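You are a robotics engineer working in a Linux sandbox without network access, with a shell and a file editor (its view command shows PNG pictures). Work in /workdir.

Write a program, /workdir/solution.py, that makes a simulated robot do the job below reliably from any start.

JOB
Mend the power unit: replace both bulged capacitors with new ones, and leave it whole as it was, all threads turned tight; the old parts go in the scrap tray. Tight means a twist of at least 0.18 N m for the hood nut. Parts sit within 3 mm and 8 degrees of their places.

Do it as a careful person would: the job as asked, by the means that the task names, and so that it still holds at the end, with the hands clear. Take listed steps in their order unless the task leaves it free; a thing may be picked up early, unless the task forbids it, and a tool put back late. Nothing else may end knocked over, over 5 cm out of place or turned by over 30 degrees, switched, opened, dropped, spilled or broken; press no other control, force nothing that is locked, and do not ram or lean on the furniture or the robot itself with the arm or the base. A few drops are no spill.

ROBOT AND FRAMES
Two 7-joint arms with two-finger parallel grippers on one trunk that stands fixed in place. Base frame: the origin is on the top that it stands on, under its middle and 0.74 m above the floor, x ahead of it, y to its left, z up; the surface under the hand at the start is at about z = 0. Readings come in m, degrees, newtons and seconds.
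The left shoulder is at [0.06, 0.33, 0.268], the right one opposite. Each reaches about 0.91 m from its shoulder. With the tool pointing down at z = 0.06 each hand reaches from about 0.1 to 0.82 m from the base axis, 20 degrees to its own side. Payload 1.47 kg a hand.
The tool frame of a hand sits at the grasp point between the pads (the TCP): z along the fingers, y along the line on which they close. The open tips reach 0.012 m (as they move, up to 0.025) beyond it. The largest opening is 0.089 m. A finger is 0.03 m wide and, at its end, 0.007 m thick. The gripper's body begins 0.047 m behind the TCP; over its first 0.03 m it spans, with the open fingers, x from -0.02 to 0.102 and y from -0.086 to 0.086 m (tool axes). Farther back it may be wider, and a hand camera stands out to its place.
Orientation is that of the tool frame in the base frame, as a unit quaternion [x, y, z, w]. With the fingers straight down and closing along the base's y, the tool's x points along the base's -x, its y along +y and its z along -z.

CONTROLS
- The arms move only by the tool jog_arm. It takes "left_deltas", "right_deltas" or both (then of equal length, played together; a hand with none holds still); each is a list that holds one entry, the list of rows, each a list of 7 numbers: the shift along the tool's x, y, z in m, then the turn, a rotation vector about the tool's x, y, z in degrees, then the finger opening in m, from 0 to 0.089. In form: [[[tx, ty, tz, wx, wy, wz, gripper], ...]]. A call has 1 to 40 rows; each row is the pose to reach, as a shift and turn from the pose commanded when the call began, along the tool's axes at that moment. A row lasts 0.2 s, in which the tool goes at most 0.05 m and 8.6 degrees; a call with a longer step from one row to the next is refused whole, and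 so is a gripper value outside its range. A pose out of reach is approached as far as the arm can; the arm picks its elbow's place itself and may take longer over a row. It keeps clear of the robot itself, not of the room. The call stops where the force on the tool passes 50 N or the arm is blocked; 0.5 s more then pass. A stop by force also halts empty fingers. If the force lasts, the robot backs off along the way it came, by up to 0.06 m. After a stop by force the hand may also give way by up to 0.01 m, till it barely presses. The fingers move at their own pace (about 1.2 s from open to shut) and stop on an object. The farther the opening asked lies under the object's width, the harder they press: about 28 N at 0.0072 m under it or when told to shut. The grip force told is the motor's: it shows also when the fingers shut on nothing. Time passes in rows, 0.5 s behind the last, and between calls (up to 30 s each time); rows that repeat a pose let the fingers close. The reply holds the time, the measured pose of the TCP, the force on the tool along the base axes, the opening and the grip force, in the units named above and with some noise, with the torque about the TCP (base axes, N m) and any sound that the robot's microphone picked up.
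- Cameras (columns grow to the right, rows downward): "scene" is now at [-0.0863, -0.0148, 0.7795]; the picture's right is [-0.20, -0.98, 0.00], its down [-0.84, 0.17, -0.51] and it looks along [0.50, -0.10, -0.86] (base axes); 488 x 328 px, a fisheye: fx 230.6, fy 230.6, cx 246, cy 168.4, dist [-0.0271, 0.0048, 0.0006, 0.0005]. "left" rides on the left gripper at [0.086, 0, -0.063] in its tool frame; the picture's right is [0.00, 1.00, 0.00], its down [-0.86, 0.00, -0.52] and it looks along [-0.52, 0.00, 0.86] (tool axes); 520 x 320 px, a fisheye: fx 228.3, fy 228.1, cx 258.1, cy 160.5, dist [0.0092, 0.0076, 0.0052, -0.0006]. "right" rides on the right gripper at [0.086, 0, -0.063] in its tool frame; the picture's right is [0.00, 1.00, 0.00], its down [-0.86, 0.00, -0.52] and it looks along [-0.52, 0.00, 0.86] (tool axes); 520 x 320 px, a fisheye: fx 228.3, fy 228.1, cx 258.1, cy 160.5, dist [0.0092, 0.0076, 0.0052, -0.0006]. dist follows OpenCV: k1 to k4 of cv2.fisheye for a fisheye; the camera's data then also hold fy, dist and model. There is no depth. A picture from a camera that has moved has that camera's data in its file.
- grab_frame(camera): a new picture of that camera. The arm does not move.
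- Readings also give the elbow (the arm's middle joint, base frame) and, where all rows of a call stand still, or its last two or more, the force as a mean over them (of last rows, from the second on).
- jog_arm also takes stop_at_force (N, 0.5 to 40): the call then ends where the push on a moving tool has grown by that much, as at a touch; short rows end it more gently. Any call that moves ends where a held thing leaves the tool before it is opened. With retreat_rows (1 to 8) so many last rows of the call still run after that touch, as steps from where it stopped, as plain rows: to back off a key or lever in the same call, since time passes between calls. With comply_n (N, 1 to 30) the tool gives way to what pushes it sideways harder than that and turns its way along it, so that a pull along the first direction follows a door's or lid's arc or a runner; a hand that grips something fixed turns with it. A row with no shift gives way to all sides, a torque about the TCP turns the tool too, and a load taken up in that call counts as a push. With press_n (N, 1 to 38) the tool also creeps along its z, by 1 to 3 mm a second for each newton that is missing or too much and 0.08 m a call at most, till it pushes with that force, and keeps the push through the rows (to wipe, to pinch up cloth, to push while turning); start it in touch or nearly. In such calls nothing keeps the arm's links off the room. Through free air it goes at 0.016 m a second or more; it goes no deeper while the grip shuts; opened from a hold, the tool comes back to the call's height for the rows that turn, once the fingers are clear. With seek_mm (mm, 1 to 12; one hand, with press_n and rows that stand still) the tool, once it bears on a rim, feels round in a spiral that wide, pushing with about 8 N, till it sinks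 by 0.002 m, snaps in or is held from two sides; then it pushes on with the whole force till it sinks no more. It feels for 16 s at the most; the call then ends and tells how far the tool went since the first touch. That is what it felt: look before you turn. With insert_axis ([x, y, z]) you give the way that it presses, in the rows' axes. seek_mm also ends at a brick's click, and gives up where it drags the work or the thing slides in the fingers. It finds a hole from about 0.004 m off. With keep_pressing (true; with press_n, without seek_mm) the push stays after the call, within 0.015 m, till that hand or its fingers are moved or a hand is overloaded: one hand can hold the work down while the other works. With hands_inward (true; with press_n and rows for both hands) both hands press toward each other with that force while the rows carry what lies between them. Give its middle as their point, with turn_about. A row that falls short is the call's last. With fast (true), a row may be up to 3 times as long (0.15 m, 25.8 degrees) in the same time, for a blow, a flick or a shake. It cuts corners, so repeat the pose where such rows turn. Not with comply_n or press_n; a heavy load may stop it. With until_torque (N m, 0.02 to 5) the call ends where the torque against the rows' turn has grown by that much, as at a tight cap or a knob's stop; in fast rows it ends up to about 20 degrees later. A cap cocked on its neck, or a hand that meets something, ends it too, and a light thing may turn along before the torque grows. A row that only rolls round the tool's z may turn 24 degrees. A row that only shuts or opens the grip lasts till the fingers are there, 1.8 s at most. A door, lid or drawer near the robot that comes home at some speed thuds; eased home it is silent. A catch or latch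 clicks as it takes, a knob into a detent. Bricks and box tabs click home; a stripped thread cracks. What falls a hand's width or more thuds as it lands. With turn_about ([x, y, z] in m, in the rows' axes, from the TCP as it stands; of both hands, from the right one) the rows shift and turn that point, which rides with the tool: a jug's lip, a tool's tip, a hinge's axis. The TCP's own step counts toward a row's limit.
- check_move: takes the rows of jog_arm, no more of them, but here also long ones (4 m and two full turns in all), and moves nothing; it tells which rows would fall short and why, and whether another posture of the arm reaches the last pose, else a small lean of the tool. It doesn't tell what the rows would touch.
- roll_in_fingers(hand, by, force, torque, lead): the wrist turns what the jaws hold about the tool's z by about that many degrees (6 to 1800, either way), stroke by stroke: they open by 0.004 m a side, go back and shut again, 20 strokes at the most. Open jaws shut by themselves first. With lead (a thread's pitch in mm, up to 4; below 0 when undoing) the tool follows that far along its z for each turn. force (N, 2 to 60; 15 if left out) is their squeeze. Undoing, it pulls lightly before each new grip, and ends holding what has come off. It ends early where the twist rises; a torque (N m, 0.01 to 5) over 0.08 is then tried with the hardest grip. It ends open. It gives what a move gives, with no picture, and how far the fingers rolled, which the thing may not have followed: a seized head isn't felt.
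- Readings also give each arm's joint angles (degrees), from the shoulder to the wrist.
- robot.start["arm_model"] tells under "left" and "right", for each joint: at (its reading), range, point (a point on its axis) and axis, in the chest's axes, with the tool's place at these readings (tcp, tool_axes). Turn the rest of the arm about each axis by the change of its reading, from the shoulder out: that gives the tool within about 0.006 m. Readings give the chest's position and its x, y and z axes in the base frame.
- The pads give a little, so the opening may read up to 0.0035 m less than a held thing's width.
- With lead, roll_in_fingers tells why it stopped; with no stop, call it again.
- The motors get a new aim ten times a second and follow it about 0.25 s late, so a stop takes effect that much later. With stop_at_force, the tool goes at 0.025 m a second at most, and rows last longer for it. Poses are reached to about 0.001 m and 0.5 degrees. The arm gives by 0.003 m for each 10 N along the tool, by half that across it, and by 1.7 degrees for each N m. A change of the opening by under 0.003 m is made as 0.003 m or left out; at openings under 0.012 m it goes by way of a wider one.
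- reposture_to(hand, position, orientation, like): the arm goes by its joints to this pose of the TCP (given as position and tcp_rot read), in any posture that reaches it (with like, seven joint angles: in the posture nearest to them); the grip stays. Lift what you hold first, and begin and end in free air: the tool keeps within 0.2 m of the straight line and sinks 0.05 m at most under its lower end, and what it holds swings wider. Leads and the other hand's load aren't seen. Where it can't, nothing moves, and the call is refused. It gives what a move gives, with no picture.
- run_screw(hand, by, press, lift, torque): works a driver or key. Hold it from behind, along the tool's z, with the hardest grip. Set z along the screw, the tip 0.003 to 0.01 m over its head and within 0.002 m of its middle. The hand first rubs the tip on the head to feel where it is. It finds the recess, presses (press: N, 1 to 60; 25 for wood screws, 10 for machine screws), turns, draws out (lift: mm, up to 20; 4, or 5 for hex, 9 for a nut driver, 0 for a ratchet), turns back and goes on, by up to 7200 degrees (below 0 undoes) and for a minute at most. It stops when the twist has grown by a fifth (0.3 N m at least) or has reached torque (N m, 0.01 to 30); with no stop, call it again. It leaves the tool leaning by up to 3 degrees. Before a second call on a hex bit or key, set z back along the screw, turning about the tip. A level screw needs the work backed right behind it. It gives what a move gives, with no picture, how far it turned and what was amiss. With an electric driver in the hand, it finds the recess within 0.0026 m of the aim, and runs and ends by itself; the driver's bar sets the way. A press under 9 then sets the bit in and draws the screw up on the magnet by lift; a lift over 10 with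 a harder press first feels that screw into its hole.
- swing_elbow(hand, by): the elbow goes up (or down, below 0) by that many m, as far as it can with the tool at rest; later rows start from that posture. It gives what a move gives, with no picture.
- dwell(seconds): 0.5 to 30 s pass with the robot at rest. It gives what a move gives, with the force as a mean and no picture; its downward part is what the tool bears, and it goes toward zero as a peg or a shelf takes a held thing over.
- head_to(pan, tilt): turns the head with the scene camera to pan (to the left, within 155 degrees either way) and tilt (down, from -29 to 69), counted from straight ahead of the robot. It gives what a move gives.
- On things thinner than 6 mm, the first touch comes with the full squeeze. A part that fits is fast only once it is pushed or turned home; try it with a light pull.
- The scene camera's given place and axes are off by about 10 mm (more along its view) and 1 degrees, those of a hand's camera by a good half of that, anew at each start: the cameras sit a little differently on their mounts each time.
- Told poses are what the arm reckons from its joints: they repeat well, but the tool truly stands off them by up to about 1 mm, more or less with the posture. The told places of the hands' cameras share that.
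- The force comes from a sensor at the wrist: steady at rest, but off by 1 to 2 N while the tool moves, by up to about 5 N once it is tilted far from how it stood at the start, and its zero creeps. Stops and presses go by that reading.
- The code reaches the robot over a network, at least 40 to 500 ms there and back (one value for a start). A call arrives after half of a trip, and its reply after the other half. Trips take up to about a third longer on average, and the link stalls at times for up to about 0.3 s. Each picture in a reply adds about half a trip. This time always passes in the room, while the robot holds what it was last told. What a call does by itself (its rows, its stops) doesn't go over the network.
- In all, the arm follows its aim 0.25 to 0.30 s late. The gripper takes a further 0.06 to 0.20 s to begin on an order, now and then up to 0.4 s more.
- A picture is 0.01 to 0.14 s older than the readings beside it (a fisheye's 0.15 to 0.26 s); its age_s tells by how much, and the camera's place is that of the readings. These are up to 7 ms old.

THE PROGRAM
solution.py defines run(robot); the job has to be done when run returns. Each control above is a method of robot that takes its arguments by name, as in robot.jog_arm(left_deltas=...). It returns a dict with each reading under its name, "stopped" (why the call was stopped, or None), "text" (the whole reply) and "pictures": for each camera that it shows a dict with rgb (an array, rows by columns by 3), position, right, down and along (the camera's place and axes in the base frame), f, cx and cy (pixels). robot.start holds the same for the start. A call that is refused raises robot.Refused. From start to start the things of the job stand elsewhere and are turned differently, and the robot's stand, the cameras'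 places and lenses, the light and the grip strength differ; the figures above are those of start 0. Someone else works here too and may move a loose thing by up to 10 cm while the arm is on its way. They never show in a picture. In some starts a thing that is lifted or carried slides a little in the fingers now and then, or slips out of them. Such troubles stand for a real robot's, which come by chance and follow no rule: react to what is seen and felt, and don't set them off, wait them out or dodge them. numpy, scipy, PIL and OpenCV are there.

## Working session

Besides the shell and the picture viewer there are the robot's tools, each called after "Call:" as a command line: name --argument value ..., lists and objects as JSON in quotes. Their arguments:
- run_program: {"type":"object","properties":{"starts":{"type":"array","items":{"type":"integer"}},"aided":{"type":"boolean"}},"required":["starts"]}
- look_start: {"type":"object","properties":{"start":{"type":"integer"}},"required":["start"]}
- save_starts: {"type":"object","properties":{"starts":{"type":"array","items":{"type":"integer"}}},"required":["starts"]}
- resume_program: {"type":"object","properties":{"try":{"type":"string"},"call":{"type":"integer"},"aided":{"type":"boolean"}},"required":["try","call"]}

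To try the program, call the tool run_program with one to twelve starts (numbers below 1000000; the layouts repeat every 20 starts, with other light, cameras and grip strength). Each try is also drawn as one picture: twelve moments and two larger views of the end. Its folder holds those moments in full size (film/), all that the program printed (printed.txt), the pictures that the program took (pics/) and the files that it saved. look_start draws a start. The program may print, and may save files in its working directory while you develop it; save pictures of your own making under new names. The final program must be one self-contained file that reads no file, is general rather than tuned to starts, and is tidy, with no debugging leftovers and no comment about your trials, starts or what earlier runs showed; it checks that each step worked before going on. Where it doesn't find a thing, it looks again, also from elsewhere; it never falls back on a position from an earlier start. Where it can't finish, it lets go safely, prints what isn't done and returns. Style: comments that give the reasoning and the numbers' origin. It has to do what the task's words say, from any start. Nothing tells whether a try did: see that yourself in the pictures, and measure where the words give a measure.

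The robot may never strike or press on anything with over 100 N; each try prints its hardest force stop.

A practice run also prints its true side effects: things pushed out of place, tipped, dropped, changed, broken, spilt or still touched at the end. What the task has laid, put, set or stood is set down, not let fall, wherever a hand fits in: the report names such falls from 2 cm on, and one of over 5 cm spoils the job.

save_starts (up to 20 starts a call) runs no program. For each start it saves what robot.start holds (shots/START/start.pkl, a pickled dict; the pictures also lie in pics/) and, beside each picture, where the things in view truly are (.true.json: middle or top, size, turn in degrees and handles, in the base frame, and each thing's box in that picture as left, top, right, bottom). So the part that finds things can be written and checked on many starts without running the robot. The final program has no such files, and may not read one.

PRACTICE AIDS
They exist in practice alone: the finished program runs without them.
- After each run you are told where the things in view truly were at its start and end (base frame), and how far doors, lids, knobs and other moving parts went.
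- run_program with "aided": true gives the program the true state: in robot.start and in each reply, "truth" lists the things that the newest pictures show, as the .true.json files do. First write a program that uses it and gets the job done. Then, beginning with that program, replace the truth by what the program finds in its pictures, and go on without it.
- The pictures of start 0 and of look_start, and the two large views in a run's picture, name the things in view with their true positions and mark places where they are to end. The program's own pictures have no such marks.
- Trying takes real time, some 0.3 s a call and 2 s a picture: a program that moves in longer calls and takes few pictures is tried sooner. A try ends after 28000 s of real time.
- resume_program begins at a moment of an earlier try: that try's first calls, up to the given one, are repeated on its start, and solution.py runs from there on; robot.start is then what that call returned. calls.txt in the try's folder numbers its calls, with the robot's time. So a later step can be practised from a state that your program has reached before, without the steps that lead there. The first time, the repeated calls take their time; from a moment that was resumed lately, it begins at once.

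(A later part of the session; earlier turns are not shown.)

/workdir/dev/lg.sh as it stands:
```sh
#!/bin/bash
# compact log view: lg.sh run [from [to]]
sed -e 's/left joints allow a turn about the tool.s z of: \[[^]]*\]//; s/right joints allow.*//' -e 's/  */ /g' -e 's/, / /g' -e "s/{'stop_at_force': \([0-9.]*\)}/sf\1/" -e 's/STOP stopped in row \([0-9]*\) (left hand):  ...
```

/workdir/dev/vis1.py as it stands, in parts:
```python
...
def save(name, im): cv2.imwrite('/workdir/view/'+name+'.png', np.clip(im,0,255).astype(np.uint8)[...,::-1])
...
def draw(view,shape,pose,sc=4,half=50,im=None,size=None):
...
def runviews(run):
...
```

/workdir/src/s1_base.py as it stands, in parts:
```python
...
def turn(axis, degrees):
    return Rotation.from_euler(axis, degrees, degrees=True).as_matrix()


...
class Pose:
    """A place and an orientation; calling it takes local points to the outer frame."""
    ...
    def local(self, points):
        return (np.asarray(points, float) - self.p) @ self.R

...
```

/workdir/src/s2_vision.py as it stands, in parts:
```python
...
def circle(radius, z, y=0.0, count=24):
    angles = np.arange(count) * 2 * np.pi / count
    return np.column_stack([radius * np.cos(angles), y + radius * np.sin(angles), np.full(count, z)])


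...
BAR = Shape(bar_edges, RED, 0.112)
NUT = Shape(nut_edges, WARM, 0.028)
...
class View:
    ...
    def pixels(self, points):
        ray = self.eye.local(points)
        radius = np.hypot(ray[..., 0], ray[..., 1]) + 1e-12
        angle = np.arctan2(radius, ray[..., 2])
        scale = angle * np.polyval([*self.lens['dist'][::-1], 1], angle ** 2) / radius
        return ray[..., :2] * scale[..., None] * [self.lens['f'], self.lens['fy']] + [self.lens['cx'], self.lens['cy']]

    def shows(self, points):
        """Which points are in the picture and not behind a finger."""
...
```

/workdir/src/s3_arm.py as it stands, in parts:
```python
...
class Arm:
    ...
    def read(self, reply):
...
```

Call:
run_program --starts '[61,62,63,60,64,66,67,72,75,76,78,65]' --aided true

```text
start 61: the program ran to its end; ended at 663 s after 276 calls; force stops 0; side effects: none; picture: runs/018_start61/film.png
truly, at the start (base frame, m): vented hood middle [0.399, 0.05, 0.062], turned -90.0 degrees; capacitor middle [0.269, -0.13, 0.02], turned -45.0 degrees; capacitor middle [0.319, -0.21, 0.041], turned -90.0 degrees; hood nut middle [0.399, 0.148, 0.083], turned -90.0 degrees; hood nut middle [0.399, -0.048, 0.083], turned -90.0 degrees; scrap top [0.397, -0.24, 0.012], turned -95.0 degrees; power unit middle [0.399, 0.05, 0.05], turned -90.0 degrees; scrap tray middle [0.397, -0.24, 0.02], turned -95.0 degrees; power job board middle [0.474, 0.05, 0.012], turned -90.0 degrees; power unit leaflet middle [0.635, 0.05, 0.141], turned -90.0 degrees; caddy leaflet middle [0.529, -0.6, 0.133], turned -90.0 degrees
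truly, at the end (base frame, m): vented hood middle [0.399, 0.049, 0.062], turned -90.0 degrees; capacitor middle [0.269, -0.131, 0.02], turned -45.0 degrees; capacitor middle [0.319, -0.211, 0.041], turned -90.0 degrees; hood nut middle [0.399, 0.146, 0.084], turned 128.0 degrees; hood nut middle [0.399, -0.049, 0.083], turned 66.0 degrees; scrap top [0.397, -0.241, 0.012], turned -95.0 degrees; power unit middle [0.399, 0.049, 0.05], turned -90.0 degrees; power job board middle [0.474, 0.049, 0.012], turned -90.0 degrees; power unit leaflet middle [0.635, 0.049, 0.141], turned -90.0 degrees; scrap tray middle [0.397, -0.241, 0.02], turned -95.0 degrees; pocket torch middle [0.085, -0.635, 0.048], turned -86.0 degrees; valve carton middle [0.015, -0.635, 0.038], turned -86.0 degrees; screen cloth middle [0.293, -0.736, 0.02], its own corners [[0.177, -0.691, 0.001], [0.224, -0.81, 0.001], [0.358, -0.753, 0.001], [0.304, -0.635, 0.001]], 20% lying open; caddy leaflet middle [0.529, -0.6, 0.133], turned -90.0 degrees
END ok 662.6 ['put back: the left nut does not go in', 'put back: the part slipped out of the fingers']

start 62: the program ran to its end; ended at 463 s after 194 calls; force stops 0; side effects: none; picture: runs/018_start62/film.png
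truly, at the start (base frame, m): vented hood middle [0.399, 0.1, 0.062], turned -90.0 degrees; capacitor middle [0.244, -0.046, 0.02], turned 2.0 degrees; capacitor middle [0.373, -0.139, 0.02], turned -28.0 degrees; hood nut middle [0.399, 0.198, 0.083], turned -90.0 degrees; hood nut middle [0.399, 0.002, 0.083], turned -90.0 degrees; scrap top [0.325, -0.244, 0.012], turned -7.0 degrees; scrap tray middle [0.325, -0.244, 0.02], turned -7.0 degrees; power unit middle [0.399, 0.1, 0.05], turned -90.0 degrees; power job board middle [0.474, 0.1, 0.012], turned -90.0 degrees; power unit leaflet middle [0.635, 0.1, 0.141], turned -90.0 degrees
truly, at the end (base frame, m): vented hood middle [0.398, 0.101, 0.062], turned -90.0 degrees; capacitor middle [0.244, -0.045, 0.02], turned 2.0 degrees; capacitor middle [0.373, -0.138, 0.02], turned -28.0 degrees; hood nut middle [0.399, 0.199, 0.083], turned 3.0 degrees; hood nut middle [0.398, 0.003, 0.083], turned 55.0 degrees; scrap top [0.325, -0.244, 0.012], turned -7.0 degrees; power unit middle [0.399, 0.101, 0.05], turned -90.0 degrees; power job board middle [0.474, 0.1, 0.012], turned -90.0 degrees; power unit leaflet middle [0.635, 0.1, 0.141], turned -90.0 degrees; pocket torch middle [0.085, -0.585, 0.048], turned -86.0 degrees; screen cloth middle [0.293, -0.686, 0.02], its own corners [[0.177, -0.641, 0.001], [0.224, -0.76, 0.001], [0.358, -0.703, 0.001], [0.304, -0.585, 0.001]], 20% lying open; scrap tray middle [0.325, -0.244, 0.02], turned -7.0 degrees; valve carton middle [0.015, -0.585, 0.038], turned -86.0 degrees; caddy leaflet middle [0.529, -0.55, 0.133], turned -90.0 degrees
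END ok 463.2 []

start 63: the program ran to its end; ended at 540 s after 324 calls; force stops 0; side effects: none; picture: runs/018_start63/film.png
truly, at the start (base frame, m): vented hood middle [0.399, 0.1, 0.062], turned -90.0 degrees; capacitor middle [0.25, -0.004, 0.02], turned -162.0 degrees; capacitor middle [0.356, -0.242, 0.02], turned 90.0 degrees; hood nut middle [0.399, 0.198, 0.083], turned -90.0 degrees; hood nut middle [0.399, 0.002, 0.083], turned -90.0 degrees; scrap top [0.434, -0.135, 0.012], turned -90.0 degrees; scrap tray middle [0.434, -0.135, 0.02], turned -90.0 degrees; power unit middle [0.399, 0.1, 0.05], turned -90.0 degrees; power unit leaflet middle [0.635, 0.1, 0.141], turned -90.0 degrees; power job board middle [0.474, 0.1, 0.012], turned -90.0 degrees
truly, at the end (base frame, m): vented hood middle [0.399, 0.1, 0.062], turned -90.0 degrees; capacitor middle [0.25, -0.004, 0.02], turned -162.0 degrees; capacitor middle [0.356, -0.242, 0.02], turned 90.0 degrees; hood nut middle [0.399, 0.198, 0.089], turned 71.0 degrees; hood nut middle [0.442, 0.352, 0.015], turned 90.0 degrees; scrap top [0.434, -0.135, 0.012], turned -90.0 degrees; power unit middle [0.399, 0.1, 0.05], turned -90.0 degrees; power job board middle [0.474, 0.1, 0.012], turned -90.0 degrees; power unit leaflet middle [0.635, 0.1, 0.141], turned -90.0 degrees; pocket torch middle [0.085, -0.585, 0.048], turned -86.0 degrees; screen cloth middle [0.293, -0.686, 0.02], its own corners [[0.177, -0.641, 0.001], [0.224, -0.76, 0.001], [0.358, -0.703, 0.001], [0.304, -0.585, 0.001]], 20% lying open; valve carton middle [0.015, -0.585, 0.038], turned -86.0 degrees; caddy leaflet middle [0.529, -0.55, 0.133], turned -90.0 degrees
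END Trouble the right nut does not go in 539.6 ['put back: the left nut does not go in', 'put back: the right nut does not go in', 'setting down: the part slipped out of the fingers', 'put back: the right nut does not go in', 'put back: the right nut does not go in']

start 60: the program ran to its end; ended at 710 s after 439 calls; force stops 0; side effects: none; picture: runs/018_start60/film.png
truly, at the start (base frame, m): vented hood middle [0.399, 0.1, 0.062], turned -90.0 degrees; capacitor middle [0.278, -0.143, 0.02], turned 4.0 degrees; capacitor middle [0.319, -0.16, 0.041], turned -90.0 degrees; hood nut middle [0.399, 0.198, 0.083], turned -90.0 degrees; hood nut middle [0.399, 0.002, 0.083], turned -90.0 degrees; scrap top [0.405, -0.168, 0.012], turned 96.0 degrees; scrap tray middle [0.405, -0.168, 0.02], turned 96.0 degrees; power unit middle [0.399, 0.1, 0.05], turned -90.0 degrees; power job board middle [0.474, 0.1, 0.012], turned -90.0 degrees; power unit leaflet middle [0.635, 0.1, 0.141], turned -90.0 degrees; caddy leaflet middle [0.529, -0.55, 0.133], turned -90.0 degrees
truly, at the end (base frame, m): clamp bar middle [0.425, 0.429, 0.012], turned -1.0 degrees; vented hood middle [0.395, 0.305, 0.043], turned 0.0 degrees; capacitor middle [0.398, 0.167, 0.043], turned -90.0 degrees; capacitor middle [0.398, 0.123, 0.043], turned -90.0 degrees; capacitor middle [0.398, 0.079, 0.043], turned -90.0 degrees; capacitor middle [0.398, 0.035, 0.043], turned -90.0 degrees; hood nut middle [0.344, 0.397, 0.015], turned 64.0 degrees; hood nut middle [0.444, 0.397, 0.015], turned 90.0 degrees; bulged capacitor middle [0.42, -0.199, 0.024], turned -85.0 degrees; bulged capacitor middle [0.401, -0.142, 0.024], turned -85.0 degrees; scrap top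 [0.405, -0.168, 0.012], turned 96.0 degrees; pocket torch middle [0.085, -0.585, 0.048], turned -86.0 degrees; screen cloth middle [0.293, -0.686, 0.02], its own corners [[0.177, -0.641, 0.001], [0.224, -0.76, 0.001], [0.358, -0.703, 0.001], [0.304, -0.585, 0.001]], 20% lying open; power unit middle [0.398, 0.101, 0.05], turned -90.0 degrees; valve carton middle [0.015, -0.585, 0.038], turned -86.0 degrees; power job board middle [0.474, 0.1, 0.012], turned -90.0 degrees
END Trouble the clamp bar is no longer where it was seen 710.1 ['install cap: the capacitor does not go in', 'put back: the clamp bar does not go in', 'put back: the clamp bar does not go in', 'put back: the clamp bar is no longer where it was seen']

start 64: the program ran to its end; ended at 1013 s after 561 calls; force stops 0; side effects: none; picture: runs/018_start64/film.png
truly, at the start (base frame, m): vented hood middle [0.399, 0.1, 0.062], turned -90.0 degrees; capacitor middle [0.251, -0.112, 0.02], turned 134.0 degrees; capacitor middle [0.355, -0.181, 0.021], turned 127.0 degrees; hood nut middle [0.399, 0.198, 0.083], turned -90.0 degrees; hood nut middle [0.399, 0.002, 0.083], turned -90.0 degrees; scrap top [0.434, -0.135, 0.012], turned -90.0 degrees; power unit middle [0.399, 0.1, 0.05], turned -90.0 degrees; power job board middle [0.474, 0.1, 0.012], turned -90.0 degrees; power unit leaflet middle [0.635, 0.1, 0.141], turned -90.0 degrees; scrap tray middle [0.434, -0.135, 0.02], turned -90.0 degrees
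truly, at the end (base frame, m): vented hood middle [0.399, 0.102, 0.062], turned -90.0 degrees; hood nut middle [0.399, 0.199, 0.083], turned 53.0 degrees; hood nut middle [0.399, 0.003, 0.083], turned 66.0 degrees; bulged capacitor middle [0.446, -0.166, 0.024], turned -90.0 degrees; bulged capacitor middle [0.433, -0.108, 0.024], turned -90.0 degrees; scrap top [0.434, -0.135, 0.012], turned -90.0 degrees; power unit middle [0.399, 0.101, 0.05], turned -90.0 degrees; power job board middle [0.474, 0.1, 0.012], turned -90.0 degrees; scrap tray middle [0.434, -0.135, 0.02], turned -90.0 degrees; power unit leaflet middle [0.635, 0.1, 0.141], turned -90.0 degrees; pocket torch middle [0.085, -0.585, 0.048], turned -86.0 degrees; screen cloth middle [0.293, -0.686, 0.02], its own corners [[0.177, -0.641, 0.001], [0.224, -0.76, 0.001], [0.358, -0.703, 0.001], [0.305, -0.585, 0.001]], 20% lying open; valve carton middle [0.015, -0.585, 0.038], turned -86.0 degrees; caddy leaflet middle [0.529, -0.55, 0.133], turned -90.0 degrees
END ok 1012.9 ['put back: the clamp bar does not go in']

start 66: the program ran to its end; ended at 963 s after 492 calls; force stops 0; side effects: none; picture: runs/018_start66/film.png
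truly, at the start (base frame, m): vented hood middle [0.349, 0.2, 0.062], turned -90.0 degrees; capacitor middle [0.21, -0.038, 0.02], turned 162.0 degrees; capacitor middle [0.319, -0.051, 0.02], turned 22.0 degrees; hood nut middle [0.349, 0.298, 0.083], turned -90.0 degrees; hood nut middle [0.349, 0.102, 0.083], turned -90.0 degrees; scrap top [0.384, -0.035, 0.012], turned -90.0 degrees; scrap tray middle [0.384, -0.035, 0.02], turned -90.0 degrees; power unit leaflet middle [0.585, 0.2, 0.141], turned -90.0 degrees; power unit middle [0.349, 0.2, 0.05], turned -90.0 degrees; power job board middle [0.424, 0.2, 0.012], turned -90.0 degrees
truly, at the end (base frame, m): vented hood middle [0.346, 0.202, 0.062], turned -89.0 degrees; hood nut middle [0.346, 0.299, 0.083], turned 57.0 degrees; hood nut middle [0.348, 0.103, 0.083], turned 73.0 degrees; bulged capacitor middle [0.396, -0.067, 0.024], turned -90.0 degrees; bulged capacitor middle [0.397, -0.009, 0.024], turned -90.0 degrees; scrap top [0.384, -0.035, 0.012], turned -90.0 degrees; power unit middle [0.347, 0.201, 0.05], turned -89.0 degrees; power job board middle [0.424, 0.2, 0.012], turned -90.0 degrees; scrap tray middle [0.384, -0.035, 0.02], turned -90.0 degrees; power unit leaflet middle [0.584, 0.2, 0.141], turned -90.0 degrees; screen cloth middle [0.243, -0.586, 0.02], its own corners [[0.127, -0.541, 0.001], [0.174, -0.66, 0.001], [0.308, -0.603, 0.001], [0.255, -0.485, 0.001]], 20% lying open; pocket torch middle [0.035, -0.485, 0.048], turned -86.0 degrees; caddy leaflet middle [0.479, -0.45, 0.133], turned -90.0 degrees; valve carton middle [-0.035, -0.485, 0.038], turned -86.0 degrees
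END ok 963.3 []

start 67: the program ran to its end; ended at 896 s after 535 calls; force stops 0; side effects: none; picture: runs/018_start67/film.png
truly, at the start (base frame, m): vented hood middle [0.399, 0.1, 0.062], turned -90.0 degrees; capacitor middle [0.271, -0.136, 0.02], turned -20.0 degrees; capacitor middle [0.321, -0.182, 0.041], turned -105.0 degrees; hood nut middle [0.399, 0.198, 0.083], turned -90.0 degrees; hood nut middle [0.399, 0.002, 0.083], turned -90.0 degrees; scrap top [0.422, -0.155, 0.012], turned 174.0 degrees; scrap tray middle [0.422, -0.155, 0.02], turned 174.0 degrees; power unit middle [0.399, 0.1, 0.05], turned -90.0 degrees; power job board middle [0.474, 0.1, 0.012], turned -90.0 degrees; power unit leaflet middle [0.635, 0.1, 0.141], turned -90.0 degrees
truly, at the end (base frame, m): vented hood middle [0.4, 0.099, 0.062], turned -90.0 degrees; hood nut middle [0.4, 0.198, 0.083], turned 49.0 degrees; hood nut middle [0.4, 0.002, 0.083], turned 67.0 degrees; bulged capacitor middle [0.451, -0.145, 0.024], turned -6.0 degrees; bulged capacitor middle [0.396, -0.155, 0.024], turned -15.0 degrees; scrap top [0.422, -0.155, 0.012], turned 174.0 degrees; power unit middle [0.4, 0.1, 0.05], turned -90.0 degrees; power job board middle [0.474, 0.1, 0.012], turned -90.0 degrees; power unit leaflet middle [0.635, 0.1, 0.141], turned -90.0 degrees; scrap tray middle [0.422, -0.155, 0.02], turned 174.0 degrees; pocket torch middle [0.085, -0.585, 0.048], turned -86.0 degrees; screen cloth middle [0.293, -0.686, 0.02], its own corners [[0.177, -0.641, 0.001], [0.224, -0.76, 0.001], [0.358, -0.703, 0.001], [0.304, -0.585, 0.001]], 20% lying open; valve carton middle [0.015, -0.585, 0.038], turned -86.0 degrees; caddy leaflet middle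 [0.529, -0.55, 0.133], turned -90.0 degrees
END ok 896.1 ['take off: the part slipped out of the fingers', 'put back: the left nut does not go in', 'put back: the right nut does not go in']

start 72: the program ran to its end; ended at 1058 s after 558 calls; force stops 0; side effects: none; picture: runs/018_start72/film.png
truly, at the start (base frame, m): vented hood middle [0.349, 0.15, 0.062], turned -90.0 degrees; capacitor middle [0.211, 0.068, 0.02], turned -158.0 degrees; capacitor middle [0.269, -0.11, 0.041], turned -90.0 degrees; hood nut middle [0.349, 0.248, 0.083], turned -90.0 degrees; hood nut middle [0.349, 0.052, 0.083], turned -90.0 degrees; scrap top [0.384, -0.085, 0.012], turned -90.0 degrees; scrap tray middle [0.384, -0.085, 0.02], turned -90.0 degrees; power unit middle [0.349, 0.15, 0.05], turned -90.0 degrees; power unit leaflet middle [0.585, 0.15, 0.141], turned -90.0 degrees; power job board middle [0.424, 0.15, 0.012], turned -90.0 degrees
truly, at the end (base frame, m): vented hood middle [0.35, 0.151, 0.062], turned -90.0 degrees; hood nut middle [0.299, 0.449, 0.015], turned 63.0 degrees; hood nut middle [0.396, 0.447, 0.015], turned 90.0 degrees; bulged capacitor middle [0.397, -0.116, 0.024], turned -90.0 degrees; bulged capacitor middle [0.397, -0.059, 0.024], turned -90.0 degrees; scrap top [0.384, -0.085, 0.012], turned -90.0 degrees; power unit middle [0.349, 0.15, 0.05], turned -90.0 degrees; screen cloth middle [0.243, -0.636, 0.02], its own corners [[0.127, -0.591, 0.001], [0.174, -0.71, 0.001], [0.308, -0.653, 0.001], [0.254, -0.535, 0.001]], 20% lying open; power job board middle [0.424, 0.15, 0.012], turned -90.0 degrees; pocket torch middle [0.035, -0.535, 0.048], turned -86.0 degrees; caddy leaflet middle [0.479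, -0.5, 0.133], turned -90.0 degrees; valve carton middle [-0.035, -0.535, 0.038], turned -86.0 degrees; power unit leaflet middle [0.585, 0.15, 0.141], turned -90.0 degrees
END Trouble the left nut does not go in 1057.7 ['put back: the clamp bar does not go in', 'put back: the left nut does not go in', 'put back: the left nut does not go in', 'put back: the left nut does not go in']

start 75: the program ran to its end; ended at 894 s after 415 calls; force stops 0; side effects: none; picture: runs/018_start75/film.png
truly, at the start (base frame, m): vented hood middle [0.399, 0.1, 0.062], turned -90.0 degrees; capacitor middle [0.282, -0.115, 0.02], turned 5.0 degrees; capacitor middle [0.357, -0.21, 0.02], turned -52.0 degrees; hood nut middle [0.399, 0.198, 0.083], turned -90.0 degrees; hood nut middle [0.399, 0.002, 0.083], turned -90.0 degrees; scrap top [0.434, -0.135, 0.012], turned -90.0 degrees; scrap tray middle [0.434, -0.135, 0.02], turned -90.0 degrees; power unit middle [0.399, 0.1, 0.05], turned -90.0 degrees; power unit leaflet middle [0.635, 0.1, 0.141], turned -90.0 degrees; power job board middle [0.474, 0.1, 0.012], turned -90.0 degrees
truly, at the end (base frame, m): vented hood middle [0.398, 0.101, 0.062], turned -90.0 degrees; hood nut middle [0.397, 0.198, 0.083], turned -44.0 degrees; hood nut middle [0.398, 0.002, 0.083], turned 66.0 degrees; bulged capacitor middle [0.446, -0.168, 0.024], turned -90.0 degrees; bulged capacitor middle [0.432, -0.11, 0.024], turned -90.0 degrees; scrap top [0.434, -0.135, 0.012], turned -90.0 degrees; power unit middle [0.398, 0.1, 0.05], turned -90.0 degrees; power job board middle [0.474, 0.1, 0.012], turned -90.0 degrees; scrap tray middle [0.434, -0.135, 0.02], turned -90.0 degrees; power unit leaflet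 middle [0.635, 0.1, 0.141], turned -90.0 degrees; pocket torch middle [0.085, -0.585, 0.048], turned -86.0 degrees; screen cloth middle [0.293, -0.686, 0.02], its own corners [[0.177, -0.641, 0.001], [0.224, -0.76, 0.001], [0.358, -0.703, 0.001], [0.304, -0.585, 0.001]], 20% lying open; valve carton middle [0.015, -0.585, 0.038], turned -86.0 degrees; caddy leaflet middle [0.529, -0.55, 0.133], turned -90.0 degrees
END ok 893.8 []

start 76: the program ran to its end; ended at 1048 s after 652 calls; force stops 0; side effects: none; picture: runs/018_start76/film.png
truly, at the start (base frame, m): vented hood middle [0.399, 0.2, 0.062], turned -90.0 degrees; capacitor middle [0.299, 0.068, 0.02], turned 95.0 degrees; capacitor middle [0.351, -0.129, 0.02], turned 142.0 degrees; hood nut middle [0.399, 0.298, 0.083], turned -90.0 degrees; hood nut middle [0.399, 0.102, 0.083], turned -90.0 degrees; scrap top [0.434, -0.035, 0.012], turned -90.0 degrees; scrap tray middle [0.434, -0.035, 0.02], turned -90.0 degrees; power unit leaflet middle [0.635, 0.2, 0.141], turned -90.0 degrees; power unit middle [0.399, 0.2, 0.05], turned -90.0 degrees; power job board middle [0.474, 0.2, 0.012], turned -90.0 degrees
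truly, at the end (base frame, m): vented hood middle [0.4, 0.198, 0.062], turned -90.0 degrees; hood nut middle [0.399, 0.297, 0.083], turned -63.0 degrees; hood nut middle [0.4, 0.101, 0.083], turned 74.0 degrees; bulged capacitor middle [0.448, -0.062, 0.024], turned -90.0 degrees; bulged capacitor middle [0.435, -0.009, 0.024], turned -90.0 degrees; scrap top [0.435, -0.035, 0.012], turned -90.0 degrees; power unit middle [0.399, 0.199, 0.05], turned -90.0 degrees; power job board middle [0.475, 0.2, 0.012], turned -90.0 degrees; scrap tray middle [0.435, -0.035, 0.02], turned -90.0 degrees; power unit leaflet middle [0.635, 0.2, 0.141], turned -90.0 degrees; screen cloth middle [0.293, -0.586, 0.02], its own corners [[0.177, -0.541, 0.001], [0.224, -0.66, 0.001], [0.358, -0.603, 0.001], [0.305, -0.485, 0.001]], 20% lying open; pocket torch middle [0.085, -0.485, 0.048], turned -86.0 degrees; valve carton middle [0.015, -0.485, 0.038], turned -86.0 degrees
END ok 1047.7 ['put back: the clamp bar does not go in', 'put back: the clamp bar does not go in', 'put back: the right nut does not go in', 'put back: the right nut does not go in']

start 78: the program ran to its end; ended at 763 s after 409 calls; force stops 0; side effects: none; picture: runs/018_start78/film.png
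truly, at the start (base frame, m): vented hood middle [0.349, 0.05, 0.062], turned -90.0 degrees; capacitor middle [0.202, -0.157, 0.02], turned 28.0 degrees; capacitor middle [0.264, -0.249, 0.025], turned -111.0 degrees; hood nut middle [0.349, 0.148, 0.083], turned -90.0 degrees; hood nut middle [0.349, -0.048, 0.083], turned -90.0 degrees; scrap top [0.384, -0.185, 0.012], turned -90.0 degrees; power unit leaflet middle [0.585, 0.05, 0.141], turned -90.0 degrees; power unit middle [0.349, 0.05, 0.05], turned -90.0 degrees; power job board middle [0.424, 0.05, 0.012], turned -90.0 degrees; scrap tray middle [0.384, -0.185, 0.02], turned -90.0 degrees
truly, at the end (base frame, m): vented hood middle [0.351, 0.051, 0.062], turned -90.0 degrees; hood nut middle [0.35, 0.148, 0.083], turned 54.0 degrees; hood nut middle [0.35, -0.048, 0.083], turned -21.0 degrees; bulged capacitor middle [0.397, -0.212, 0.024], turned -90.0 degrees; bulged capacitor middle [0.397, -0.159, 0.024], turned -90.0 degrees; scrap top [0.384, -0.185, 0.012], turned -90.0 degrees; power unit middle [0.35, 0.05, 0.05], turned -90.0 degrees; power job board middle [0.424, 0.05, 0.012], turned -90.0 degrees; scrap tray middle [0.384, -0.185, 0.02], turned -90.0 degrees; power unit leaflet middle [0.585, 0.05, 0.141], turned -90.0 degrees; pocket torch middle [0.035, -0.635, 0.048], turned -86.0 degrees; screen cloth middle [0.243, -0.736, 0.02], its own corners [[0.127, -0.691, 0.001], [0.174, -0.81, 0.001], [0.308, -0.753, 0.001], [0.254, -0.635, 0.001]], 20% lying open; caddy leaflet middle [0.479, -0.6, 0.133], turned -90.0 degrees; valve carton middle [-0.035, -0.635, 0.038], turned -86.0 degrees
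END ok 763.4 []

start 65: the program ran to its end; ended at 760 s after 481 calls; force stops 1, the hardest at 50 N; side effects: none; picture: runs/018_start65/film.png
truly, at the start (base frame, m): vented hood middle [0.349, 0.15, 0.062], turned -90.0 degrees; capacitor middle [0.216, -0.093, 0.02], turned 45.0 degrees; capacitor middle [0.269, -0.11, 0.041], turned -90.0 degrees; hood nut middle [0.349, 0.248, 0.083], turned -90.0 degrees; hood nut middle [0.349, 0.052, 0.083], turned -90.0 degrees; scrap top [0.361, -0.146, 0.012], turned -178.0 degrees; power unit leaflet middle [0.585, 0.15, 0.141], turned -90.0 degrees; power unit middle [0.349, 0.15, 0.05], turned -90.0 degrees; power job board middle [0.424, 0.15, 0.012], turned -90.0 degrees; scrap tray middle [0.361, -0.146, 0.02], turned -178.0 degrees
truly, at the end (base frame, m): clamp bar middle [0.32, 0.507, 0.012], turned -1.0 degrees; vented hood middle [0.345, 0.356, 0.043], turned 0.0 degrees; capacitor middle [0.347, 0.217, 0.043], turned -89.0 degrees; capacitor middle [0.347, 0.173, 0.043], turned -89.0 degrees; capacitor middle [0.348, 0.129, 0.043], turned -89.0 degrees; capacitor middle [0.348, 0.085, 0.043], turned -89.0 degrees; bulged capacitor middle [0.335, -0.133, 0.024], turned 2.0 degrees; bulged capacitor middle [0.387, -0.146, 0.024], turned 12.0 degrees; scrap top [0.361, -0.146, 0.012], turned -178.0 degrees; screen cloth middle [0.243, -0.636, 0.02], its own corners [[0.127, -0.591, 0.001], [0.174, -0.71, 0.001], [0.308, -0.653, 0.001], [0.255, -0.535, 0.001]], 20% lying open; pocket torch middle [0.035, -0.535, 0.048], turned -86.0 degrees; power unit middle [0.348, 0.151, 0.05], turned -89.0 degrees; power job board middle [0.424, 0.15, 0.012], turned -90.0 degrees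; caddy leaflet middle [0.479, -0.5, 0.133], turned -90.0 degrees; valve carton middle [-0.035, -0.535, 0.038], turned -86.0 degrees; power unit leaflet middle [0.585, 0.15, 0.141], turned -90.0 degrees
END Trouble the clamp bar does not go in 759.5 ['install cap: the hand was stopped on its way', 'put back: the clamp bar does not go in', 'put back: the clamp bar does not go in', 'put back: the clamp bar does not go in']
```

```bash
cd /workdir; for s in 60 65; do echo "--- $s"; dev/lg.sh 018_start$s | grep -v '^ \[' | sed -n '/^== 11/,$p' | head -14 | cut -c1-170; done; echo; dev/lg.sh 018_start63 | grep -v '^ \[' | sed -n '/^== 13/,$p' | head -22 | cut -c1-170
```

```text
--- 60
== 11 put the clamp bar back 571.1
* sight 0.78 [ 0.09 0.76 -0. ] 0.02627
* locate clamp bar 0.98 [394.53 438.66 13.42] 89.73
* pick clamp bar 0.94 [395.49 437.09 16.64] 89.61
* held 0.77 [ 3.02 0.82 18.46] -90.04 was [-0.21 0. 18.46] -89.93 free 0.75 [-3.75 0.79 19.91] [-0.52 0.1 ]
* unit 0.59 [-0.27 -0.27 -0. ] -0.001225
* sunk [ 0.17 -0.73 25.44] [0.3 0. 0.3]
* held 0.77 [ 2.74 0.82 18.46] -90.06 was [ 3.02 0.82 18.46] -90.04 free 0.75 [-3.68 0.79 19.89] [-0.44 0.18]
* unit 0.58 [-0.15 0.09 -0. ] 0.007583
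* sunk [ 0.07 0.05 25.64] [0.4 0.1 0.6]
* held 0.77 [ 2.69 0.81 18.46] -90.05 was [ 2.74 0.82 18.46] -90.06 free 0.77 [-2.79 0.79 19.85] [-0.29 0.22]
* unit 0.59 [-0.19 -0.13 -0. ] 0.004736
* sunk [ 0.58 -0.41 25.54] [0.2 0. 0.3]
* held 0.77 [ 2.65 0.81 18.46] -90.06 was [ 2.69 0.81 18.46] -90.05 free 0.77 [-1.73 0.79 19.76] [-0.13 0.38]
--- 65
== 11 put the clamp bar back 586.6
* sight 0.70 [-0.58 0.24 -0. ] -0.02773
* locate clamp bar 0.98 [342.98 490.19 14.13] 89.76
* pick clamp bar 0.91 [344.7 488.59 18.04] 89.84
* held 0.70 [ 3.96 1.69 18.95] -89.86 was [-0.3 0. 18.96] -89.82 free 0.72 [-3.8 1.39 21.32] [-0.62 -0.07]
* unit 0.55 [ 0.32 -0.74 -0. ] -0.005041
* sunk [ 0.65 -0.15 27.15] [ 0.4 0.3 -0.2]
* held 0.71 [ 3.77 1.7 18.95] -89.81 was [ 3.96 1.69 18.95] -89.86 free 0.72 [-2.78 1.42 21.08] [-0.44 -0.74]
* unit 0.56 [ 0.24 -0.65 -0. ] 0.04959
* sunk [ 0.54 -0.26 27.25] [0.2 0.5 0.7]
* held 0.71 [ 3.02 1.66 18.95] -89.85 was [ 3.77 1.7 18.95] -89.81 free 0.72 [-0.47 1.48 20.71] [ 0.02 -0.42]
* unit 0.56 [ 0.31 -0.84 0. ] 0.0322
* sunk [ 0.37 -0.42 27.05] [ 0.4 0.5 -0.1]
* held 0.71 [ 2.9 1.7 18.95] -89.86 was [ 3.02 1.66 18.95] -89.85 free 0.73 [-4.38 1.39 21.29] [-0.56 -0.38]

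== 13 put the left nut back 198.8
* sight 0.95 [ 0.42 -0.87 0. ] -0.06391
* locate left nut 0.98 [345.8 395.21 21.84] 80.46
* pick left nut 0.97 [345.77 395.3 21.34] 85.18
* held 0.84 [-0.32 -0.36 14.36] 61.79 was [ 0.8 0. 14.36] -4.98 free 0.87 [-3.06 -0.2 17.02] [0.83 0.92]
* unit 0.61 [ 0.11 0.72 -0. ] 0.006078
* sunk [0.7 0.63 9.14] [-0.3 0.7 0.2]
* held 0.81 [-0.36 -0.3 14.36] 32.75 was [-0.32 -0.36 14.36] 61.79 free 0.88 [-3.93 -0.19 17.83] [0.9 1.32]
* unit 0.61 [-0.14 0.77 -0. ] 0.0008451
* sunk [ 0.13 -0.02 9.64] [-0.1 -0.1 0.6]
* held 0.81 [-0.33 -0.33 14.36] 1.50 was [-0.36 -0.3 14.36] 32.75 free 0.88 [-3.83 -0.21 17.68] [0.43 1.04]
* unit 0.61 [-0.13 0.72 -0. ] 0.04095
* sunk [ 0.66 -0.26 9.74] [ 0.2 -0.1 0.5]
* held 0.82 [-0.38 -0.33 14.36] 33.08 was [-0.33 -0.33 14.36] 1.50 free 0.86 [-3.24 -0.36 17.06] [0.21 0.55]
* unit 0.61 [0.04 0.87 0. ] 0.02322
* sunk [-0.04 -0. 9.64] [-0.1 0.1 0.2]
* held 0.81 [-0.32 -0.34 14.36] -26.86 was [-0.38 -0.33 14.36] 33.08 free 0.88 [-3.5 -0.25 17.42] [0.79 1.04]
* unit 0.61 [-0.2 0.69 -0. ] -0.01959
* sunk [-0.23 0.14 7.74] [-0.4 0. -0.6]
* held 0.81 [-0.32 -0.35 14.36] -57.97 was [-0.32 -0.34 14.36] -26.86 free 0.85 [-3.7 -0.31 17.59] [0.77 1.32]
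* unit 0.61 [ 0.06 0.49 -0. ] 0.05248
* sunk [-0.01 0.24 9.64] [0.1 0.3 0.2]
```

```bash
cd /workdir; cat >> dev/vis1.py <<'E'
import re
def notes(run, key):
    """(n of last picture, line) for notes starting with key"""
    n=0; out=[]
    for l in open(f'/workdir/runs/{run}/log.txt'):
        m=re.match(r'\s*\[(\d+)\] t=\S+ pic',l)
        if m: n=int(m.group(1))
        if l.startswith(key): out.append((n,l.strip()))
    return out
def step_views(run,k):
    on=False; out=[]
    for l in open(f'/workdir/runs/{run}/log.txt'):
        if l.startswith('== '): on=int(l.split()[1])==k
        m=re.match(r'\s*\[(\d+)\] t=\S+ pic',l)
        if m and on: out.append(int(m.group(1)))
    return out
def full(view,shape,pose,sc=2):
    im=cv2.resize(255*(view.rgb/255)**0.7,None,fx=sc,fy=sc,interpolation=cv2.INTER_CUBIC); im=np.clip(im,0,255).astype(np.uint8)
    if shape:
        pc=pose(shape.edges(pose.local(view.eye.p))).mean(1)
        for m,s in zip((view.pixels(pc)+0.5)*sc-0.5,view.shows(pc)): cv2.circle(im,tuple(int(v*16) for v in m),16,(0,255,0) if s else (255,0,255),-1,cv2.LINE_AA,4)
    return im
FLIP=np.diag([-1.0,1.0,-1.0])
E
cat > dev/t1.py <<'E'
exec(open('/workdir/dev/vis1.py').read())
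V=runviews('018_start60'); n=step_views('018_start60',11)[3]; v=V[n]
p=v.tool@Pose([-0.0002,0.0008,0.01846],FLIP@turn('z',-90))
a=full(v,BAR,p,2)[:,320:720]
V=runviews('018_start63'); n=step_views('018_start63',13)[3]; v=V[n]
p=v.tool@Pose([-0.0003,-0.00036,0.01436],FLIP)
b=draw(v,NUT,p,half=50,size=640)
save('a',np.hstack([a,b])); print([t for t in v.truth if t['name']=='hood nut'], v.tool.p)
E
python3 dev/t1.py
```

```text
[{'name': 'hood nut', 'centre': [0.401, 0.198, 0.104], 'size': [0.026, 0.026, 0.013], 'yaw': 70.0, 'tilt': 0, 'foot_top_z': [0.098, 0.111]}, {'name': 'hood nut', 'centre': [0.445, 0.394, 0.015], 'size': [0.026, 0.026, 0.013], 'yaw': 91.0, 'tilt': 0, 'foot_top_z': [0.008, 0.021]}] [0.4  0.2  0.13]
```

View /workdir/view/a.png

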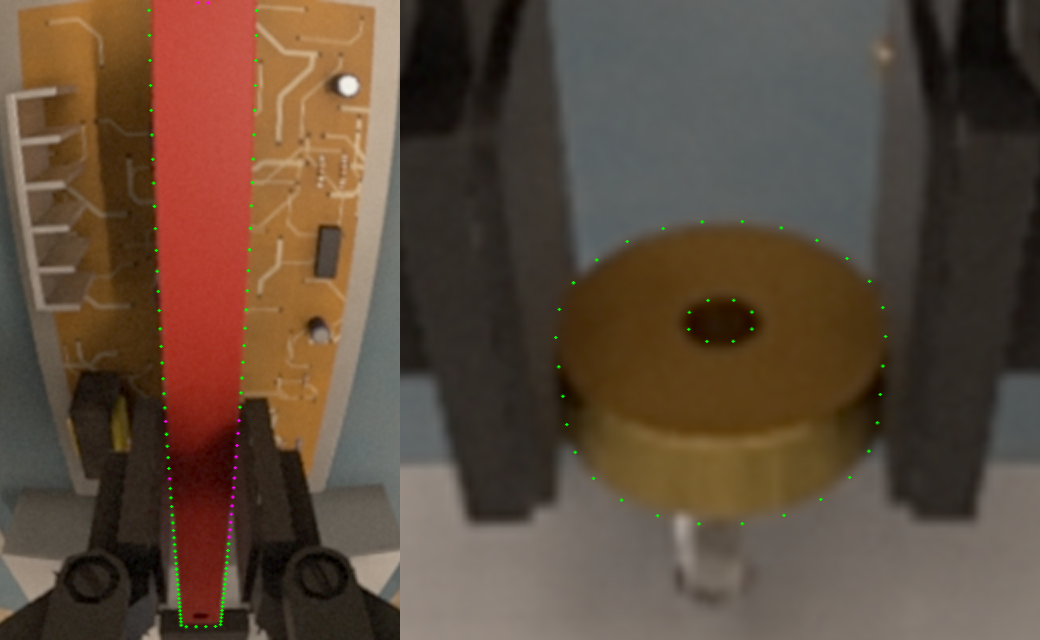

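```bash
cd /workdir; cat > dev/t1.py <<'E'
import re,glob
N=[(0,0),(0,0),(1.3,0),(-1.3,0),(0,1.3),(0,-1.3)]
for d in sorted(glob.glob('/workdir/runs/018_*')):
    step=None; k=0; line=''
    for l in open(d+'/log.txt'):
        if l.startswith('== '):
            if line and step in (13,14): print(d[-2:],step,line)
            step=int(l.split()[1]); k=0; line=''
        if step in (13,14):
            nums=lambda s:[float(x) for x in re.findall(r'-?\d+\.?\d*(?:e-?\d+)?',s)]
            if l.startswith('* sight'): v=nums(l); line+=f' S({v[1]:.1f},{v[2]:.1f})'; k=0; first=True
            if l.startswith('* held') and k==0: v=nums(l); line+=f' H({v[1]:.1f},{v[2]:.1f}|{v[5]:.1f})'
            if l.startswith('* unit') and k==0: v=nums(l); line+=f' U({v[1]:.1f},{v[2]:.1f})'
            if l.startswith('* sunk'):
                v=nums(l); line+=f' {"+" if v[2]<4 else ""}[{v[0]+N[k][0]:.1f},{v[1]+N[k][1]:.1f}:{v[2]:.0f}]'; k+=1
    if line and step in (13,14): print(d[-2:],step,line)
E
python3 dev/t1.py | cut -c1-230; for s in 61 62; do dev/lg.sh 018_start$s | sed -n '/^== 15/,$p' | grep '^\* \(stroke [6-9]\|stroke 1.\|tight\|more\)\|heard' | cut -c1-150; done
```

```text
61 13  S(0.3,-0.5) H(-0.9,-0.7|0.2) U(-0.6,0.9) [0.9,-0.4:8] [0.6,-0.5:8] [1.8,-0.0:7] [-0.9,-0.8:8] [1.0,0.8:7] [0.3,-1.8:7] S(0.5,-0.9) S(0.0,-0.1) H(0.3,-0.6|-0.0) U(-0.3,0.8) [0.7,0.2:5] +[0.5,-0.3:-3]
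61 14  S(0.2,-1.4) H(0.2,-0.4|0.5) U(-0.4,-0.2) [0.5,0.8:7] [0.5,0.7:7] [1.5,0.1:8] [-0.8,-0.1:9] +[0.4,1.2:-0]
62 13  S(-0.3,0.1) H(1.6,0.9|-0.0) U(-0.1,0.6) +[-0.5,-0.8:1]
62 14  S(0.1,1.1) H(1.4,1.0|0.0) U(0.1,-0.6) [-0.9,-1.5:8] [-0.5,-1.2:8] [1.2,-0.3:10] +[-1.0,-1.8:1]
63 13  S(0.4,-0.9) H(-0.3,-0.4|0.8) U(0.1,0.7) [0.7,0.6:9] [0.1,-0.0:10] [2.0,-0.3:10] [-1.3,0.0:10] [-0.2,1.4:8] [-0.0,-1.1:10] S(-0.1,0.1) H(-2.0,-0.4|-0.3) U(0.1,0.5) [0.6,0.1:9] [0.5,-0.0:9] [2.0,-0.0:9] [-1.2,-0.2:9] +[-0.3,2
63 14  S(0.3,0.4) H(-1.2,-0.5|0.2) U(-0.6,-0.6) [-0.4,0.3:9] [-0.4,0.3:9] [1.3,-0.1:9] [-1.7,-0.3:9] [0.1,1.9:8] [0.1,-1.2:9] S(-0.3,-0.3) H(-2.5,-0.3|-0.5) U(-0.4,-0.3) [0.1,-0.2:9] [0.2,-0.1:9] [1.3,-0.3:9] [-0.8,-0.0:9] [0.3,1.
64 13  S(-0.5,0.7) H(0.2,0.9|-0.2) U(0.5,-0.1) [0.1,-0.3:8] [0.1,-0.7:8] [1.2,0.2:9] +[-1.3,-0.5:-1]
64 14  S(0.6,-0.2) H(0.6,0.8|-0.1) U(-0.2,-0.3) [0.1,0.0:8] [-0.3,-0.5:7] [1.5,-0.3:9] +[-1.8,-0.1:-1]
66 13  S(-0.0,-0.2) H(1.1,-0.1|-0.1) U(-0.1,1.1) [1.1,-0.8:7] [0.3,0.6:9] [1.6,-0.1:8] [-0.9,-0.1:9] [0.4,2.0:9] +[0.9,-1.6:-1]
66 14  S(0.0,-1.1) H(0.3,-0.2|-0.4) U(-0.4,0.1) +[0.2,-0.8:-0]
67 13  S(-0.0,-0.2) H(-1.9,-0.3|-0.2) U(0.2,0.4) [0.2,-0.5:9] [0.2,-0.4:9] [1.2,-0.5:9] [-1.7,-0.0:9] [-0.1,1.3:7] [0.2,-1.8:9] S(0.5,0.3) H(-1.1,0.0|-0.1) U(-0.5,0.2) [-0.1,0.1:9] [-0.1,0.1:9] [1.8,-0.2:10] +[-0.6,0.7:0]
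67 14  S(-0.3,-0.1) H(-1.6,-0.4|-0.6) U(-0.1,-0.3) [-0.0,0.3:8] [-0.2,0.5:9] [0.1,0.1:9] [-1.4,-0.2:9] [0.2,1.5:8] [0.1,-1.4:9] S(-0.1,-0.2) H(0.2,-0.3|-0.0) U(-0.2,0.1) +[-0.3,-0.5:2]
72 13  S(-0.1,-0.2) H(0.5,0.5|-0.2) U(-0.5,0.7) [-0.6,-0.4:8] [0.2,-0.3:9] [1.7,0.0:9] [-0.8,-0.1:7] [-0.3,0.3:8] [0.0,-1.2:7] S(0.6,-0.9) H(1.4,0.6|-0.0) U(-0.5,0.9) [0.6,-0.4:10] [0.0,-0.5:10] [1.7,-0.3:10] [-0.9,-1.2:9] [0.0,0.
75 13  S(-0.2,-0.1) H(0.4,-0.3|-0.1) U(-0.5,0.5) +[0.5,-0.5:0]
75 14  S(0.1,0.3) H(0.9,-0.5|0.5) U(-0.1,-0.1) +[0.4,-0.7:1]
76 13  S(-0.1,0.0) H(0.5,-0.7|0.5) U(-0.2,0.2) [-0.0,0.3:9] [-0.3,0.1:8] [1.6,0.1:10] +[-1.2,-0.1:1]
76 14  S(0.1,0.1) H(-2.4,-0.6|-0.2) U(-0.3,0.1) [0.8,-0.1:9] [0.6,-0.6:9] [1.7,0.0:9] [-0.9,0.1:9] [0.3,1.7:8] [0.3,-1.5:9] S(0.0,0.6) H(-1.9,-0.5|-0.5) U(-0.1,-0.4) [-0.3,0.1:8] [-0.1,0.3:8] [1.9,0.2:10] [-1.0,0.4:8] [0.0,0.7:8] 
78 13  S(-0.1,0.2) H(0.3,0.1|-0.0) U(0.2,0.3) +[-0.4,-0.2:-0]
78 14  S(0.3,0.4) H(0.6,0.1|0.2) U(-0.3,-0.8) +[-0.8,-1.2:0]
* stroke 1 0 [0.8 3. 2.8] [ 0.1 -0.07 0.01]
* stroke 6 0 [-0.4 3.9 2.4] [ 0.06 -0.09 0.01]
* stroke 7 0 [-1.2 1.2 3. ] [0.06 0.01 0.02]
* stroke 8 0 [0.2 2.8 2.1] [ 0.09 -0.05 0. ]
* stroke 9 0 [0.1 2.9 2.5] [ 0.08 -0.06 0.01]
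* stroke 10 0 [0.9 2.7 0.2] [ 0.09 -0.08 0.01]
* stroke 11 0 [1.2 3. 2.6] [ 0.09 -0.12 0.02]
* stroke 12 0 [0.4 3.1 2. ] [ 0.12 -0.06 0.02]
* stroke 13 0 [0.9 1.5 2.3] [ 0.07 -0.09 -0.01]
* tight 230.00 [-0.3 -0.3 0.3] [ 0.03 -0.05 0. ]
* tight 190.00 [-0.5 -0.2 0.2] [ 0.06 -0.06 -0.01]
* tight 150.00 [-1.5 2.9 0.9] [ 0.13 -0.06 0. ]
* tight 110.00 [-1.5 2.8 0.8] [ 0.14 -0.06 0. ]
* stroke 1 0 [1.7 1.8 0.2] [ 0.05 -0.05 0.01]
* stroke 6 0 [3.3 0.5 0.5] [-0.14 -0.25 0.01]
* stroke 7 5.62 [0.1 1. 0.3] [-0.02 -0.01 -0.1 ]
* tight 261.40 [-1. 0.3 0.2] [ 0.01 -0.07 0.05]
* tight 260.40 [-0.6 -0.6 0.3] [ 0.08 -0.06 -0.01]
* tight 259.30 [-0.2 -0.7 0. ] [ 0.05 -0.06 -0.25]
* tight 259.10 [-0.8 -0.2 0.7] [ 0.11 -0.1 -0.22]
* stroke 1 0 [-1.7 -3.8 0.9] [0.11 0.02 0. ]
* stroke 6 0 [-2.4 -3. 1.5] [ 0.01 -0.04 0.01]
* stroke 7 0 [-2.5 -3.1 1.3] [-0.04 0.03 0.06]
* stroke 8 261.00 [ 0.3 -0.7 0. ] [0.09 0.06 0. ]
* tight 221.00 [ 2.5 -1.3 -0.1] [-0.01 0.01 0.14]
* tight 208.30 [ 1.8 -0.4 0.2] [-0.05 0.11 -0.08]
* tight 207.00 [0.4 0.4 0.5] [ 0.01 0.05 -0.17]
* tight 206.80 [0.2 0.2 0.2] [ 0.03 0.06 -0.17]
* stroke 1 0 [-2.7 -1.7 0.7] [0.03 0.08 0.02]
* stroke 6 0 [-3.1 -2.5 1. ] [0.12 0.26 0.01]
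* stroke 7 0 [-3.9 -1.2 1.6] [0.04 0. 0.08]
* stroke 8 264.38 [-0.5 0.7 -0.1] [ 0. 0.12 -0.07]
* tight 259.07 [0.2 0.1 0.1] [ 0.01 0.05 -0.08]
* tight 258.17 [0.2 0.1 0.3] [ 0.06 0.06 -0.17]
* tight 257.88 [0.1 0.2 0.8] [ 0.15 0.07 -0.16]
* tight 257.47 [0.1 0.5 0.3] [-0.13 0.04 -0.14]
* more 0 [-0.12 -0.02 0.18]
* more 1 [-0.14 -0.08 0.21]
* more 2 [0.12 0.07 0.26]
* more 3 [0.1 0.13 0.37]
* more 4 [-0.12 -0.01 0.42]
* more 5 [-0.06 0.04 0.51]
* more 6 [-0.11 -0.04 0.46]
* more 7 [-0.13 -0.02 0.35]
* more 8 [0. 0.03 0.33]
* more 9 [-0.06 -0.08 0.39]
* more 10 [-0.13 -0.04 0.28]
* more 11 [ 0.01 -0.02 0.34]
* more 12 [-0.12 -0.07 0.23]
* more 13 [-0.1 -0.05 0.24]
```

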